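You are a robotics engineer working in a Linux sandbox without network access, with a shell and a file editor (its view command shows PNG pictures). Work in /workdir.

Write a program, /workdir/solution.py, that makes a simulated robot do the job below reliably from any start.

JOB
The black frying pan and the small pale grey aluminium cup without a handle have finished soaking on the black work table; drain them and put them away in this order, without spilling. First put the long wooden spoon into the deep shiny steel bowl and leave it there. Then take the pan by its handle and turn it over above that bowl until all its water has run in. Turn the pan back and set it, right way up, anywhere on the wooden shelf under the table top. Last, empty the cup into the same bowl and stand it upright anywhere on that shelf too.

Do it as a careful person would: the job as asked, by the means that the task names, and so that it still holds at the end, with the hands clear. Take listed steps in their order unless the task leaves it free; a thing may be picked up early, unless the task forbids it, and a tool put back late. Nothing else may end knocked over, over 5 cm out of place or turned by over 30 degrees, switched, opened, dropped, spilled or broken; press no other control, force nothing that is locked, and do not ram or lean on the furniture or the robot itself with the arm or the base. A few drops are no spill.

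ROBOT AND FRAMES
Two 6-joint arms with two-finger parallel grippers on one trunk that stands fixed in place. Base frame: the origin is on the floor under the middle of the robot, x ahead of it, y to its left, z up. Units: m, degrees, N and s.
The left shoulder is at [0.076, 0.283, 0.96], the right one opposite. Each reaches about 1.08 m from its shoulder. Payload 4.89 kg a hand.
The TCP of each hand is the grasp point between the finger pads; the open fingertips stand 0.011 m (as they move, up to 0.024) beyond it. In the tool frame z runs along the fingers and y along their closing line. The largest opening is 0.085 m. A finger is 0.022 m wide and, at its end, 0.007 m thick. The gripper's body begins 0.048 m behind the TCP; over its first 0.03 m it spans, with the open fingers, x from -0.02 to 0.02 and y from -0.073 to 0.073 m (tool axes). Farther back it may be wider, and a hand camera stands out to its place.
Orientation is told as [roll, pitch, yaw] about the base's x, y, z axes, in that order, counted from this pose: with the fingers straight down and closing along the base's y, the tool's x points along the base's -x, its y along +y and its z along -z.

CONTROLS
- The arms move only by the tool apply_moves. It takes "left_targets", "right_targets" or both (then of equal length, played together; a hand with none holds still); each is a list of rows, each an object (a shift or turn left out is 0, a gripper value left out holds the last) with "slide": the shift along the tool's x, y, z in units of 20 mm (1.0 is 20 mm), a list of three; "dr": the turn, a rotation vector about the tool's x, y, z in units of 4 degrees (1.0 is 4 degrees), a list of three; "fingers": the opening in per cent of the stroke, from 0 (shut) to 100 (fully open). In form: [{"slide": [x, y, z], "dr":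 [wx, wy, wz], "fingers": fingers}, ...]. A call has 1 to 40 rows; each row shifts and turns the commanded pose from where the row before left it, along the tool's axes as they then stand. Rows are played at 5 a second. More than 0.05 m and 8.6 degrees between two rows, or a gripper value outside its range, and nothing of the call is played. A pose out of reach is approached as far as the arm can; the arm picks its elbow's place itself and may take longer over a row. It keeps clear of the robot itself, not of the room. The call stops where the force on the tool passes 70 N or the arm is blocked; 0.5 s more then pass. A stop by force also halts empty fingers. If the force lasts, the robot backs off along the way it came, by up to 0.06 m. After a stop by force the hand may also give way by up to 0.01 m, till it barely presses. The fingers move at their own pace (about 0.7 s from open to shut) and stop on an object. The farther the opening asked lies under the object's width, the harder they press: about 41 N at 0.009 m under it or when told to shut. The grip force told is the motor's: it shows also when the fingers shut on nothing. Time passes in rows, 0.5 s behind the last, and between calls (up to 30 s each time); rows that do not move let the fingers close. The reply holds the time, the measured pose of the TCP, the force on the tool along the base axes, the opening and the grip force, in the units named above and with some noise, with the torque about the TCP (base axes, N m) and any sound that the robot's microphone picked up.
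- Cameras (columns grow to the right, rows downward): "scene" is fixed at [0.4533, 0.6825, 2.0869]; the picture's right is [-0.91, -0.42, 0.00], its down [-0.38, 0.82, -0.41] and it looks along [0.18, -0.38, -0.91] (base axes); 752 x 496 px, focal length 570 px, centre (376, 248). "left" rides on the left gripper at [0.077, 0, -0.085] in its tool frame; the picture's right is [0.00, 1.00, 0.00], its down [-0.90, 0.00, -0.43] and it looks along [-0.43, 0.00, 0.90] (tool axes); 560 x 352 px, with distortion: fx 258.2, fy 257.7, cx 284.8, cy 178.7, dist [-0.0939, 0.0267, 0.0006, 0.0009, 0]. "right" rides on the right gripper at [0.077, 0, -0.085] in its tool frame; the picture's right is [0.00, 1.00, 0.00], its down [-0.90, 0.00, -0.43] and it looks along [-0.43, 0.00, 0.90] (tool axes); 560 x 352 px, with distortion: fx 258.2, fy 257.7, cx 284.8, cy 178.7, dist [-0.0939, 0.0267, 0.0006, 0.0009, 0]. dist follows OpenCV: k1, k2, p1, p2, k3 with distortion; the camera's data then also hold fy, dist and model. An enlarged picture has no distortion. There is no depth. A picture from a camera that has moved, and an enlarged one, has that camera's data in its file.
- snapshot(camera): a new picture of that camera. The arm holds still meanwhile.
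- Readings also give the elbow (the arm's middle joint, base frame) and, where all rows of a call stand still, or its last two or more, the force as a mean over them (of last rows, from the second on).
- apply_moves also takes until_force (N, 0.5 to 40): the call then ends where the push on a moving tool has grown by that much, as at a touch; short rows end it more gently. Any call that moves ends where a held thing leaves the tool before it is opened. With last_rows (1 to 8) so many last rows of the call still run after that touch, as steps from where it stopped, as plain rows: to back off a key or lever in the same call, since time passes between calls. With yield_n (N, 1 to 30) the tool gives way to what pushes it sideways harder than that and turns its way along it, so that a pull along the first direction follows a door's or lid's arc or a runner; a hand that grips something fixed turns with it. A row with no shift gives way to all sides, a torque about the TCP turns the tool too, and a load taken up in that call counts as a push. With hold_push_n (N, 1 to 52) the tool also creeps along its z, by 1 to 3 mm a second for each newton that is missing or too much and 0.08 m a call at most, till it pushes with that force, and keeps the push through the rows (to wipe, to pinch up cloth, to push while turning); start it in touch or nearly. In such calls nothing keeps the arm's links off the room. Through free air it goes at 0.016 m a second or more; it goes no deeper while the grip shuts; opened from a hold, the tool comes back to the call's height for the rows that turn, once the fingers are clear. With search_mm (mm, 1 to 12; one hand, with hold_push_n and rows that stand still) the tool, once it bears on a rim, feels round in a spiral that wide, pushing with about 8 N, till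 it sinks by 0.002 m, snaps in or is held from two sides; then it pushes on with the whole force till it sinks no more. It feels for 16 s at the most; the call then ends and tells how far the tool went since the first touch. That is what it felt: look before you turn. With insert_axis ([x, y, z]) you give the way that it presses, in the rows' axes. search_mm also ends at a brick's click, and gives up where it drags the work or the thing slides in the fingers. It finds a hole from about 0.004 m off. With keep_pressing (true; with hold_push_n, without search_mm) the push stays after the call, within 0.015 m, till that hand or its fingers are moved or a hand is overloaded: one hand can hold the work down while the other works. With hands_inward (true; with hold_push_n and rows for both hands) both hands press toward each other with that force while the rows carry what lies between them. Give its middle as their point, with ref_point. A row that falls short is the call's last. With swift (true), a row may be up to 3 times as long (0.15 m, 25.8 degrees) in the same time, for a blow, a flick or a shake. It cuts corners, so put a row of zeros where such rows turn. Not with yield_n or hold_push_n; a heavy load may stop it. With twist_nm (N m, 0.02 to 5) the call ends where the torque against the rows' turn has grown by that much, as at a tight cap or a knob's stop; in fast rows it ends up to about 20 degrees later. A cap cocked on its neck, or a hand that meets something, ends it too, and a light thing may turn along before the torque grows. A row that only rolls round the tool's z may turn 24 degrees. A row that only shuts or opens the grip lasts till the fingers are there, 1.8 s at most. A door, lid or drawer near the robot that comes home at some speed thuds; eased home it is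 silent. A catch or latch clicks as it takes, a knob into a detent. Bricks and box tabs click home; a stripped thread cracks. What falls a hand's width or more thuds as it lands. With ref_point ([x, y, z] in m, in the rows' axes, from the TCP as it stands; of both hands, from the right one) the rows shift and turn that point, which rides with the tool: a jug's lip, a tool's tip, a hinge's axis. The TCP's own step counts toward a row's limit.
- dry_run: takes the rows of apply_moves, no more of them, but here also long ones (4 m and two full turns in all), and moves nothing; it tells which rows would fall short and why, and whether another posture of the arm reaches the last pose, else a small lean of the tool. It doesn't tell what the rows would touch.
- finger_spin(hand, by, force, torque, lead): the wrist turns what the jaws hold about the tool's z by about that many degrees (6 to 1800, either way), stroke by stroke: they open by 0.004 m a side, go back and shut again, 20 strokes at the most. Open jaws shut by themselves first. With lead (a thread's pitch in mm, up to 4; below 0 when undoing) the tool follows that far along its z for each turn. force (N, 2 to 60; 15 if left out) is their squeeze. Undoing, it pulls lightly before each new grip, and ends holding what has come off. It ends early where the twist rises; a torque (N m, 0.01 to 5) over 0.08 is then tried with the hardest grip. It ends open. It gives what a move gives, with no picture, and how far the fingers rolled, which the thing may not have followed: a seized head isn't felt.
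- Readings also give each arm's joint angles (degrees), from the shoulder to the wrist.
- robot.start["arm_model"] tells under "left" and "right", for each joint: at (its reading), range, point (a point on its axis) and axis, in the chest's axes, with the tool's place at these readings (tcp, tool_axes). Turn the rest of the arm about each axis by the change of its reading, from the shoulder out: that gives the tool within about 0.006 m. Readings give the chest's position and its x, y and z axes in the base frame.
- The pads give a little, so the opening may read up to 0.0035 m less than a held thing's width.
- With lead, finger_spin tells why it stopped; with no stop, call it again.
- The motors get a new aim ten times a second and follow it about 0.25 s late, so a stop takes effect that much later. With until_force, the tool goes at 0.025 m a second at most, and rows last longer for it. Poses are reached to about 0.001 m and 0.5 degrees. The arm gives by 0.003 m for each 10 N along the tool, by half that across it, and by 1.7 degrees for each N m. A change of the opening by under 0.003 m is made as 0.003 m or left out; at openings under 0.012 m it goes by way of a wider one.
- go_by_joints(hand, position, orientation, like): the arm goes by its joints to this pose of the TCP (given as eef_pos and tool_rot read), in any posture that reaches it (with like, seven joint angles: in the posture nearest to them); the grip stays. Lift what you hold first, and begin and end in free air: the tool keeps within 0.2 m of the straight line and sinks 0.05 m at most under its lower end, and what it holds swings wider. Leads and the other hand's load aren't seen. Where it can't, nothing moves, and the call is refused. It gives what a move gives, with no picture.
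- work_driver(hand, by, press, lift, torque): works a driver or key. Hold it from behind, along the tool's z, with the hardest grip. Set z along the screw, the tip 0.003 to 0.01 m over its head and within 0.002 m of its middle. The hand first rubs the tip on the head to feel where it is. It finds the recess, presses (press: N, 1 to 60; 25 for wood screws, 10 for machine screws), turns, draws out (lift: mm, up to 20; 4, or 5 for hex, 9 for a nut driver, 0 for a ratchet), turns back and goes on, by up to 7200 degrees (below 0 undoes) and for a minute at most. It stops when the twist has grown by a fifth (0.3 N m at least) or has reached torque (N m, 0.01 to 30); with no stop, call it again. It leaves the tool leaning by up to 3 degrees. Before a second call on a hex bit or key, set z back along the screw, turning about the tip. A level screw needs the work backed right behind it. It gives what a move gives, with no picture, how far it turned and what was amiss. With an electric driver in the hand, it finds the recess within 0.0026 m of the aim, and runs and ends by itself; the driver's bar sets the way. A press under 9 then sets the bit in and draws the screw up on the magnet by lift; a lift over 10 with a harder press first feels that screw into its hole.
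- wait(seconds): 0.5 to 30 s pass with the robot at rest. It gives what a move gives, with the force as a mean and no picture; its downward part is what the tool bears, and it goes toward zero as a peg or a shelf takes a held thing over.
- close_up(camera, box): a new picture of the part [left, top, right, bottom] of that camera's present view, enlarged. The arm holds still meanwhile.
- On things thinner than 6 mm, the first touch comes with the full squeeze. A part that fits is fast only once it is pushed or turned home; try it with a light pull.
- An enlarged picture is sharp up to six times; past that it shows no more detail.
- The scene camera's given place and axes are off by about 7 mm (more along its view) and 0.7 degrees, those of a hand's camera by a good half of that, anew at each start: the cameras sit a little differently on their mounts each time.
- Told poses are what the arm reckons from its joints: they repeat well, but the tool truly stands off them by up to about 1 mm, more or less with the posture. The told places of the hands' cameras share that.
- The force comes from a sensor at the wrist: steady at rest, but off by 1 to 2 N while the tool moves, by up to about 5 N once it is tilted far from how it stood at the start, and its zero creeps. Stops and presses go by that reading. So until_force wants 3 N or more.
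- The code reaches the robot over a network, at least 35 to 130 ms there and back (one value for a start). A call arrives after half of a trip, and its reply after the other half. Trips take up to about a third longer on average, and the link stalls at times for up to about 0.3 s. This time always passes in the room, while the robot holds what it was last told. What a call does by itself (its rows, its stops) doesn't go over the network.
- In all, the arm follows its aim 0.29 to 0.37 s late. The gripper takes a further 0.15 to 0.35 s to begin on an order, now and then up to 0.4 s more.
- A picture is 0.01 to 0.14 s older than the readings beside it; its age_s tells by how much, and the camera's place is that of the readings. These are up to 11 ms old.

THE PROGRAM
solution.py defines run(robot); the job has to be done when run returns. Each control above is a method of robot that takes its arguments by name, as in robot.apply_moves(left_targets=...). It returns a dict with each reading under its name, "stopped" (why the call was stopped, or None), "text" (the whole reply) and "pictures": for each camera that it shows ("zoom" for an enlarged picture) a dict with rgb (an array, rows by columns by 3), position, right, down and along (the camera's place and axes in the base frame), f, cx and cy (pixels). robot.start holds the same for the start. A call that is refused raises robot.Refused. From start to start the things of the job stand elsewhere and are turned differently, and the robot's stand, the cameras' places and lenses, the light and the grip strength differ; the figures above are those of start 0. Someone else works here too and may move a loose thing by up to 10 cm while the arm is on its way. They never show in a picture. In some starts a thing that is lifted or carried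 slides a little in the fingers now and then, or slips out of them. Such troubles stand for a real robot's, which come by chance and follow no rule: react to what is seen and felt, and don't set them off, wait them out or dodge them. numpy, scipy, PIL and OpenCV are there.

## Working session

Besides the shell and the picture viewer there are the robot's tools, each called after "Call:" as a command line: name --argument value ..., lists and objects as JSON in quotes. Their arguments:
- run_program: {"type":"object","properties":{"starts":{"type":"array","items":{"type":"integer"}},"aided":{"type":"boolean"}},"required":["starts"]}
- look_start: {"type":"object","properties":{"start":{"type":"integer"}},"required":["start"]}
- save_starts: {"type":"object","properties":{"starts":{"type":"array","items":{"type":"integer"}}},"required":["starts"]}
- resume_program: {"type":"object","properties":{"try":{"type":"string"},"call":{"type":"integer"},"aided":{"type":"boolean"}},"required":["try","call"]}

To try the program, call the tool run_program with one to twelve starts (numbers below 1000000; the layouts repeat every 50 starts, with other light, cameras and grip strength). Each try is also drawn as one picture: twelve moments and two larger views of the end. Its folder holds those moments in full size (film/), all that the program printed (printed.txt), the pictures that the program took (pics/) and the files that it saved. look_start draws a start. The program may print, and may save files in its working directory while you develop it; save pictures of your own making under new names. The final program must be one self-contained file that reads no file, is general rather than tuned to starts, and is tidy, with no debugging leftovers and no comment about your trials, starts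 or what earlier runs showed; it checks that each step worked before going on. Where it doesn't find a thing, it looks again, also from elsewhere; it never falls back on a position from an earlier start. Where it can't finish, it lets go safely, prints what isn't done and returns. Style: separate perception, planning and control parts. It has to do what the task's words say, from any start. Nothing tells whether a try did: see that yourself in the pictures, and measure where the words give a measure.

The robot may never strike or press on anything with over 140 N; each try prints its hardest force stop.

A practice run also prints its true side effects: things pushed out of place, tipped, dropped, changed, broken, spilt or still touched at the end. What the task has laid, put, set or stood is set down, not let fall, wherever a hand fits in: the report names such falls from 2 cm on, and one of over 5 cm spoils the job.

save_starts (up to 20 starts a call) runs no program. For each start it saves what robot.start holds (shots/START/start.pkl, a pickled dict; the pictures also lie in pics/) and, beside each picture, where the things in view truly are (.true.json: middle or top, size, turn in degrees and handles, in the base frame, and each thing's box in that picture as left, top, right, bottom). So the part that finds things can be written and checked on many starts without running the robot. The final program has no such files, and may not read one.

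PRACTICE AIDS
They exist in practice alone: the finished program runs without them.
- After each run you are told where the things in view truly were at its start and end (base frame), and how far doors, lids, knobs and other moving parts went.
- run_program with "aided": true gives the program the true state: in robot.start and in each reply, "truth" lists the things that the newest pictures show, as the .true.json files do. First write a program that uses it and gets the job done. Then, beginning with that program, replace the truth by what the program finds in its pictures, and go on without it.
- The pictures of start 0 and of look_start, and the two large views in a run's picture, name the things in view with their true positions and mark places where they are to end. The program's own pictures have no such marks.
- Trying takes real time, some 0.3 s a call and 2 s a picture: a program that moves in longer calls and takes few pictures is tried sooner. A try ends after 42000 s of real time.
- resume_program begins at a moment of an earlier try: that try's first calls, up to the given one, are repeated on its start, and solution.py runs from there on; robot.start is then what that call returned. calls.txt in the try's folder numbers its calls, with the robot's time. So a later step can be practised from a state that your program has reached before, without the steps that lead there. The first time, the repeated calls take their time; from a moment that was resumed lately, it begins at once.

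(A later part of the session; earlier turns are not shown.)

```bash
cd /workdir; ls runs/015_start150 runs/015_start150/pics; cat runs/015_start150/printed.txt; cat mont.py cam.py
```

```text
runs/015_start150:
calls.txt
film
film.png
pics
printed.txt
solution.py

runs/015_start150/pics:
032_left.json
032_left.png
043_left.json
043_left.png
044_right.json
044_right.png
045_zoom.json
045_zoom.png
048_left.json
048_left.png
050_left.json
050_left.png
051_right.json
051_right.png
052_zoom.json
052_zoom.png
055_left.json
055_left.png
056_right.json
056_right.png
057_zoom.json
057_zoom.png
  #5 apply_moves t=84.7 real=7 sim=2.1 [0.506 0.743 0.988] F [1.7, -2.0, 4.0] T [0.37, 0.57, 0.08] op 0.0448 
  #6 apply_moves t=87.9 real=9 sim=3.2 [0.504 0.735 0.98 ] F [1.9, -1.6, 7.8] T [0.34, 0.99, 0.01] op 0.0448 
  #7 apply_moves t=89.3 real=4 sim=1.4 [0.504 0.735 0.98 ] F [2.8, -1.7, 7.4] T [0.33, 0.94, 0.04] op 0.0295 
  #8 apply_moves t=90.6 real=3 sim=1.3 [0.504 0.734 0.98 ] F [1.3, -3.0, 9.7] T [0.16, 0.81, -0.04] op 0.0248 
gripped [ 0.087 -0.003 -0.006  0.247  0.006  0.014]
gripped 90.6 0.9801 [0. 0. 0. 0. 0. 0.] 0 0.0248 26.1 [ 1.3 -3.   9.7] [ 0.16  0.81 -0.04]
12 93.9 0.9876 [ 0.2 -0.1 -0.1 -0.1  0.3  0.5] 2 0.0245 26.2 [ 1.6 -1.4 -4.4] [0.12 1.5  0.  ]
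30 98.7 1.0078 [ 0.3  3.6 -2.5  0.3  1.3  0.2] 8 0.0236 25.3 [ 2.1 -2.  -5. ] [0.3  1.98 0.05]
110 102.6 1.0879 [ 0.1  3.5 -2.3 -0.1  0.2 -0.3] 8 0.0236 25.7 [ 2.  -1.9 -5.3] [0.29 1.93 0.03]
  #22 apply_moves t=107.6 real=228 sim=5.0 [0.504 0.585 1.088] F [2.2, -2.1, -4.5] T [0.4, 2.04, 0.06] op 0.0236 
WOKE
import sys,cv2,numpy as np,os
def mont(files,out,cols=3,w=640):
    ims=[]
    for f in files:
        im=cv2.imread(f); h=int(w*0.66); s=min(w/im.shape[1],h/im.shape[0]); im=cv2.resize(im,None,fx=s,fy=s,interpolation=cv2.INTER_AREA if s<1 else cv2.INTER_CUBIC)
        c=np.zeros((h,w,3),np.uint8); c[:im.shape[0],:im.shape[1]]=im[:h,:w]
        cv2.putText(c,'/'.join(f.split('/')[-3::2])[-32:],(4,16),0,0.5,(0,255,255),1); ims.append(c)
    while len(ims)%cols: ims.append(ims[0]*0)
    cv2.imwrite(out,np.vstack([np.hstack(ims[i:i+cols]) for i in range(0,len(ims),cols)]),[1,88])
if __name__=='__main__': mont(sys.argv[4:],sys.argv[1],int(sys.argv[2]),int(sys.argv[3]))
import json,cv2,numpy as np
class Cam:
        d=json.load(open(path.replace('.png','.json'))); s.d=d; s.img=cv2.imread(path)
        s.p=np.array(d['position']); s.R=np.array([d['right'],d['down'],d['along']])
        s.K=np.array([[d['f'],0,d['cx']],[0,d.get('fy',d['f']),d['cy']],[0,0,1]]); s.dist=np.array(d.get('dist',[0]*5),float)
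    def proj(s,P):
        P=np.asarray(P,float); c=(P-s.p)@s.R.T; x=c[...,0]/c[...,2]; y=c[...,1]/c[...,2]
        k1,k2,p1,p2,k3=s.dist; r2=x*x+y*y; g=1+k1*r2+k2*r2**2+k3*r2**3
        xd=x*g+2*p1*x*y+p2*(r2+2*x*x); yd=y*g+p1*(r2+2*y*y)+2*p2*x*y
        uv=np.stack([xd*s.K[0,0]+s.K[0,2],yd*s.K[1,1]+s.K[1,2]],-1); uv[c[...,2]<=0]=-1e4
        return uv
    def ray(s,u,v):
        n=cv2.undistortPoints(np.array([[[u,v]]],float),s.K,s.dist)[0,0]; return s.R.T@np.array([n[0],n[1],1])
    def hit(s,u,v,ax,val):
        r=s.ray(u,v); return s.p+r*(val-s.p[ax])/r[ax]
    def plane(s,ax,val,a,b,res,grid=0.02):
        # a: horizontal range, b: vertical range (top to bottom); remaining axes in order given by ax
        A=np.arange(a[0],a[1],res*np.sign(a[1]-a[0])); B=np.arange(b[0],b[1],res*np.sign(b[1]-b[0]))
        AA,BB=np.meshgrid(A,B); C=np.full_like(AA,val)
        P=np.stack({2:[BB,AA,C],0:[C,AA,BB],1:[AA,C,BB]}[ax],-1)
        uv=s.proj(P).astype(np.float32); im=cv2.remap(s.img,uv[...,0],uv[...,1],cv2.INTER_CUBIC)
        if grid:
            im=(255*(im/255.)**0.7).astype(np.uint8); o=im.copy()
            for g in np.arange(np.ceil(min(a)/grid),max(a)/grid)*grid:
                i=int(round(abs(g-a[0])/res)); cv2.line(o,(i,0),(i,len(B)),(0,255,0),1); cv2.putText(im,f'{g:.2f}',(i+1,10),0,0.33,(0,255,255),1)
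            for g in np.arange(np.ceil(min(b)/grid),max(b)/grid)*grid:
                i=int(round(abs(g-b[0])/res)); cv2.line(o,(0,i),(len(A),i),(0,255,0),1); cv2.putText(im,f'{g:.2f}',(0,i-1),0,0.33,(0,255,255),1)
            im=cv2.addWeighted(im,0.8,o,0.2,0)
        return im
def tile(ims,out):
    w=sum(i.shape[1] for i in ims[0]); rows=[]
    W=max(sum(i.shape[1] for i in r) for r in ims)
    for r in ims:
        h=max(i.shape[0] for i in r); c=np.zeros((h,W,3),np.uint8); x=0
        for i in r: c[:i.shape[0],x:x+i.shape[1]]=i; x+=i.shape[1]
        rows.append(c)
    cv2.imwrite(out,np.vstack(rows),[1,90])
```

View /workdir/start0/pics/000_scene.png

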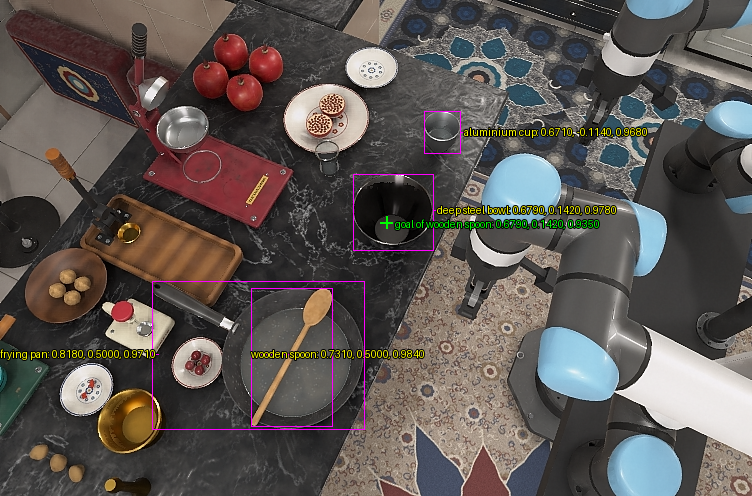

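```bash
cd /workdir; python3 mont.py v/m.jpg 3 600 runs/015_start150/pics/{044_right,045_zoom,043_left,051_right,052_zoom,050_left,056_right,057_zoom,055_left}.png
```

```text
(no output)
```

View /workdir/v/m.jpg

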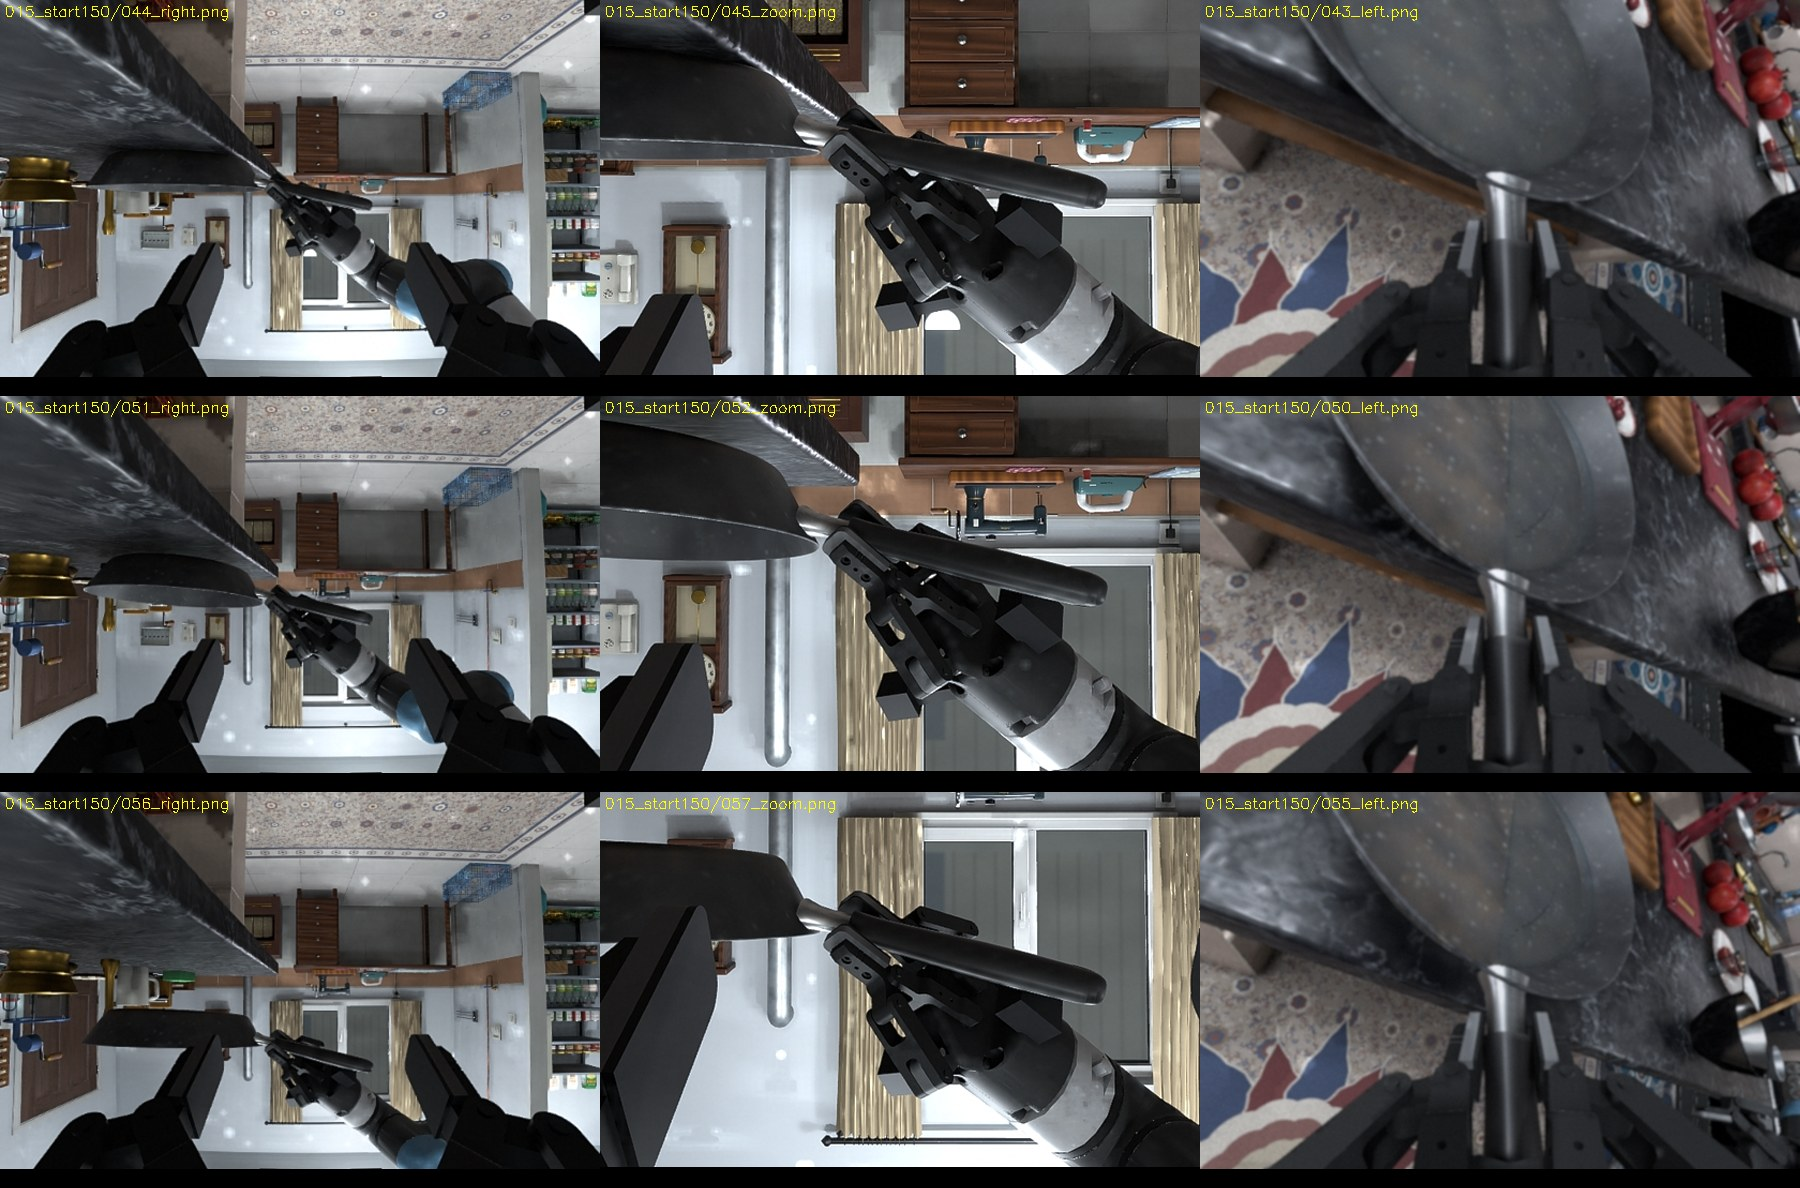

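```bash
cd /workdir; for d in runs/013_* runs/014*; do echo == $d; cut -c1-190 $d/printed.txt | grep -v '^  #.*wait'; done
```

```text
== runs/013_start0
variant 39 28 0.0
spoon c[0.73, 0.092, 1.035] yaw135.0 tilt44 z[0.924, 1.146] h[[0.761, 0.06, 1.075]]
pinched 0.0241 41.0 [-0.1  0.9  0.7]
slid [   0.679    0.738    0.977 -178.219] [   0.677    0.746    0.976 -175.684]
  #24 apply_moves t=82.3 real=7 sim=2.2 [0.489 0.745 0.986] F [-1.4, -1.2, 0.3] T [0.19, -0.09, 0.17] op 0.0456 
  #25 apply_moves t=85.7 real=9 sim=3.4 [0.488 0.734 0.981] F [-1.6, -0.2, 1.6] T [0.17, 0.01, 0.08] op 0.0456 
  #26 apply_moves t=87.1 real=3 sim=1.4 [0.488 0.734 0.981] F [-1.4, -0.7, 0.6] T [0.18, -0.06, 0.12] op 0.0297 
  #27 apply_moves t=88.5 real=3 sim=1.4 [0.488 0.734 0.981] F [-2.9, -2.0, 0.4] T [0.13, -0.08, 0.15] op 0.0221 
gripped [ 0.087  0.    -0.004  0.247  0.001  0.016]
gripped [0. 0. 0. 0. 0. 0.] 0 [0.928, 1.014] err [0.001 0.471]
  #30 apply_moves t=93.1 real=8 sim=3.5 [0.489 0.734 0.992] F [-0.6, -1.9, -6.4] T [0.12, 0.6, 0.28] op 0.0221 
12 [ 0.   0.2 -1.5 -0.4 -0.4  1. ] 2 [0.925, 1.031] err [0.002 1.546]
  #33 apply_moves t=98.4 real=51 sim=4.1 [0.489 0.734 1.01 ] F [-1.4, -1.4, -7.2] T [0.02, 0.91, 0.24] op 0.0204 
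30 [ 0.   4.1 -2.4 -0.3  0.2  1.6] 10 [0.914, 1.073] err [0.002 2.105]
  #36 apply_moves t=104.4 real=98 sim=4.9 [0.489 0.734 1.081] F [-1.0, -1.2, -8.7] T [0.18, 1.4, 0.15] op 0.0196 
WOKE
== runs/013_start100
variant 37 50 0.003
spoon c[0.732, 0.093, 1.035] yaw134.0 tilt44 z[0.924, 1.145] h[[0.762, 0.061, 1.074]]
pinched 0.0241 34.3 [ 0.6 -1.9  0.9]
slid [   0.679    0.741    0.975 -177.5  ] [   0.678    0.743    0.976 -176.76 ]
  #24 apply_moves t=79.9 real=7 sim=2.1 [0.491 0.739 0.989] F [-0.9, -0.7, -0.8] T [0.1, -0.16, 0.11] op 0.0457 
  #25 apply_moves t=83.2 real=9 sim=3.3 [0.49  0.733 0.981] F [0.0, 0.5, 1.3] T [-0.01, 0.08, -0.04] op 0.0457 
  #26 apply_moves t=84.5 real=3 sim=1.3 [0.49  0.733 0.98 ] F [-0.3, 0.4, 1.4] T [0.06, 0.07, -0.01] op 0.0302 
  #27 apply_moves t=85.8 real=3 sim=1.3 [0.49  0.733 0.98 ] F [-1.2, -0.5, 2.6] T [0.01, 0.21, 0.04] op 0.0238 
gripped [ 0.088 -0.002 -0.002  0.249  0.002  0.016]
gripped [0. 0. 0. 0. 0. 0.] 0 [0.926, 1.016] err [0.001 0.657]
  #30 apply_moves t=90.3 real=9 sim=3.4 [0.49  0.733 0.989] F [-0.8, -1.0, -11.7] T [-0.07, 1.2, 0.13] op 0.0238 
12 [ 0.7  0.4 -0.3 -0.5 -0.9  0.1] 2 [0.926, 1.026] err [0.003 2.555]
  #33 apply_moves t=96.3 real=12 sim=4.8 [0.49  0.732 1.01 ] F [-0.3, -1.5, -10.2] T [0.01, 1.25, 0.14] op 0.0238 
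30 [ 0.3 -0.1  0.1  0.2 -0.6  0.4] 1 [0.954, 1.048] err [0.001 0.316]
  #36 apply_moves t=101.3 real=10 sim=3.9 [0.489 0.733 1.08 ] F [-0.3, -1.3, -11.7] T [-0.05, 1.13, 0.13] op 0.0238 
100 [ 0.7 -0.4 -0.2 -0.3 -0.  -0.1] 1 [1.024, 1.118] err [0.    0.328]
wait [ 0.7 -0.3 -0.2 -0.3  0.1 -0.1] 1 [1.024, 1.118] err [0.001 0.328]
== runs/013_start150
variant 36 70 0.003
  #10 apply_moves t=25.1 real=3 sim=1.0 [0.766 0.056 1.103] F [2.1, -1.3, 4.8] T [0.48, 0.5, -0.11] op 0.0121 stopped in row 2 (left hand): the force on the tool changed by as much as was as
spoon c[0.731, 0.092, 1.035] yaw135.0 tilt44 z[0.924, 1.145] h[[0.762, 0.061, 1.075]]
pinched 0.0239 25.2 [ 1.3 -1.8  1.6]
slid [   0.68     0.74     0.978 -178.019] [   0.678    0.746    0.976 -176.042]
  #24 apply_moves t=78.0 real=7 sim=2.0 [0.492 0.737 0.991] F [2.0, -1.8, 2.9] T [0.25, 0.49, 0.08] op 0.0448 
  #25 apply_moves t=81.2 real=8 sim=3.2 [0.488 0.734 0.981] F [0.6, -1.7, 8.0] T [0.28, 0.93, 0.06] op 0.0448 
  #26 apply_moves t=82.5 real=3 sim=1.3 [0.488 0.733 0.981] F [1.2, -1.0, 7.6] T [0.21, 0.91, 0.0] op 0.0295 
  #27 apply_moves t=83.7 real=3 sim=1.2 [0.488 0.733 0.98 ] F [1.1, -1.3, 6.3] T [0.25, 0.88, 0.13] op 0.0256 
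gripped [ 0.087 -0.002 -0.002  0.247  0.001  0.014]
gripped [0. 0. 0. 0. 0. 0.] 1 [0.922, 1.02] err [0.001 0.457]
  #30 apply_moves t=88.0 real=8 sim=3.3 [0.49  0.733 0.989] F [2.3, -1.3, -6.6] T [0.11, 2.01, 0.0] op 0.0256 
12 [ 0.1  0.7 -0.4  0.7 -0.   0.1] 1 [0.931, 1.022] err [0.003 2.327]
  #33 apply_moves t=93.8 real=11 sim=4.7 [0.489 0.733 1.009] F [2.1, -1.8, -6.2] T [0.15, 1.93, 0.08] op 0.0256 
30 [-0.3  0.4  0.   0.5 -0.3  0.4] 2 [0.951, 1.052] err [0.001 0.311]
  #36 apply_moves t=98.7 real=37 sim=3.9 [0.488 0.733 1.081] F [1.6, -1.9, 3.2] T [0.27, 0.48, 0.1] op 0.0 stopped in row 15 (left hand): the held thing left the tool; the commanded pose is 
TROUBLE the left arm was stopped: stopped in row 15 (left hand): the held thing left the tool; the commanded pose is now the measured one
== runs/013_start200
variant 35 28 0.003
spoon c[0.731, 0.092, 1.035] yaw135.0 tilt44 z[0.924, 1.145] h[[0.762, 0.06, 1.075]]
pinched 0.024 22.8 [ 1.  -0.5  0.7]
slid [   0.679    0.739    0.977 -178.081] [   0.66     0.767    0.976 -168.408]
  #24 apply_moves t=81.7 real=8 sim=2.2 [0.474 0.74  0.986] F [0.4, 0.0, -0.2] T [0.0, 0.07, 0.0] op 0.0448 
  #25 apply_moves t=85.0 real=9 sim=3.3 [0.475 0.729 0.98 ] F [0.6, 0.7, 1.5] T [-0.03, 0.22, -0.06] op 0.0448 
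  #26 apply_moves t=86.5 real=4 sim=1.5 [0.475 0.729 0.98 ] F [0.4, 0.3, 0.2] T [-0.01, 0.1, -0.02] op 0.0296 
  #27 apply_moves t=88.0 real=4 sim=1.5 [0.475 0.728 0.981] F [0.5, -2.3, 4.2] T [-0.21, 0.12, 0.03] op 0.0224 
gripped [ 0.089 -0.001 -0.004  0.248  0.007  0.016]
gripped [0. 0. 0. 0. 0. 0.] 0 [0.928, 1.014] err [0.001 0.419]
  #30 apply_moves t=92.4 real=9 sim=3.4 [0.476 0.728 0.99 ] F [0.7, -0.3, -6.8] T [-0.3, 0.83, 0.08] op 0.0224 
12 [-0.5  0.2 -0.2  0.1 -0.3  1.1] 2 [0.925, 1.029] err [0.002 1.706]
  #33 apply_moves t=97.4 real=46 sim=3.9 [0.475 0.729 1.009] F [0.9, -0.8, -6.8] T [-0.28, 1.0, 0.09] op 0.0208 
30 [-0.2  6.  -4.2 -0.   1.6  1.8] 13 [0.914, 1.076] err [0.001 0.4  ]
  #36 apply_moves t=102.1 real=86 sim=3.6 [0.475 0.729 1.08 ] F [0.1, -0.7, -0.1] T [0.05, 0.05, 0.11] op 0.0 stopped in row 15 (left hand): the held thing left the tool; the commanded pose 
WOKE
== runs/013_start50
variant 37 28 0.003
spoon c[0.731, 0.092, 1.035] yaw135.0 tilt44 z[0.924, 1.145] h[[0.762, 0.061, 1.075]]
pinched 0.0241 22.6 [ 2.2 -0.1  0.2]
slid [   0.68     0.739    0.976 -178.1  ] [   0.662    0.768    0.976 -168.48 ]
  #24 apply_moves t=82.6 real=7 sim=2.2 [0.476 0.741 0.986] F [-1.3, 2.4, 0.7] T [-0.1, 0.0, -0.22] op 0.0455 
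  #25 apply_moves t=85.9 real=11 sim=3.3 [0.477 0.73  0.98 ] F [-1.4, 3.4, 1.9] T [-0.14, 0.13, -0.33] op 0.0455 
  #26 apply_moves t=87.3 real=3 sim=1.4 [0.477 0.73  0.98 ] F [-0.8, 2.9, 1.8] T [-0.11, 0.14, -0.27] op 0.0304 
  #27 apply_moves t=88.6 real=3 sim=1.3 [0.477 0.73  0.981] F [-1.2, 1.6, 4.2] T [-0.16, 0.04, -0.15] op 0.0223 
gripped [ 0.089 -0.001 -0.004  0.249  0.004  0.017]
gripped [0. 0. 0. 0. 0. 0.] 0 [0.928, 1.014] err [0.001 0.247]
  #30 apply_moves t=93.2 real=8 sim=3.4 [0.478 0.73  0.991] F [-0.2, 2.6, -5.9] T [-0.3, 0.73, -0.15] op 0.0223 
12 [-0.3  0.2 -0.9  0.  -0.9  0.6] 2 [0.925, 1.031] err [0.002 1.38 ]
  #33 apply_moves t=98.5 real=49 sim=4.1 [0.477 0.731 1.009] F [-1.1, 2.6, -6.5] T [-0.37, 1.09, -0.2] op 0.0212 
30 [-0.7  4.7 -5.1 -0.7  1.4  2.7] 12 [0.914, 1.076] err [0.001 0.232]
  #36 apply_moves t=103.8 real=92 sim=4.2 [0.477 0.73  1.08 ] F [-1.0, 2.1, 0.4] T [-0.1, 0.0, -0.21] op 0.0 stopped in row 15 (left hand): the held thing left the tool; the commanded pose i
WOKE
== runs/014_start150
start [ 0.069  0.003  0.075 -0.039 -0.    -0.045]
start 94.8 1.0095 [0. 0. 0. 0. 0. 0.] 2 0.0256 25.7 [ 1.5 -1.5 -6.1] [0.12 1.9  0.05]
wait 99.4 1.0095 [0. 0. 0. 0. 0. 0.] 2 0.0256 26.2 [ 1.8 -1.8 -5.9] [0.14 1.95 0.07]
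wait 104.0 1.0095 [0. 0. 0. 0. 0. 0.] 2 0.0256 26.1 [ 1.6 -1.9 -6. ] [0.15 1.93 0.08]
wait 108.6 1.0095 [0. 0. 0. 0. 0. 0.] 2 0.0256 25.7 [ 1.7 -1.8 -6.1] [0.14 1.91 0.07]
up 111.5 1.02 [ 0.1  0.4 -0.4  0.1  0.4 -0.4] 2 0.0256 25.7 [ 2.2 -1.9 -5.7] [0.19 2.01 0.07]
up 114.4 1.0292 [-0.1  0.5 -0.3 -0.1  0.5 -0.3] 2 0.0256 26.2 [ 1.9 -1.4 -6.4] [0.09 1.91 0.02]
up 117.3 1.0399 [-0.1  0.1 -0.8  0.7  0.3 -0.1] 2 0.0256 25.6 [ 2.2 -2.1 -6.5] [0.17 1.94 0.08]
up 120.2 1.0498 [-0.2  0.4 -1.   0.5  0.5 -0.3] 2 0.0256 26.1 [ 1.4 -1.7 -5.7] [0.17 1.92 0.08]
up 123.0 1.0597 [ 0.2  1.  -0.5 -0.5  0.7  0.2] 2 0.0256 25.6 [ 1.7 -2.2 -6.1] [0.18 1.92 0.1 ]
  #18 apply_moves t=125.9 real=60 sim=2.9 [0.488 0.732 1.069] F [2.5, -2.1, -6.3] T [0.18, 2.0, 0.03] op 0.0239 
WOKE
```

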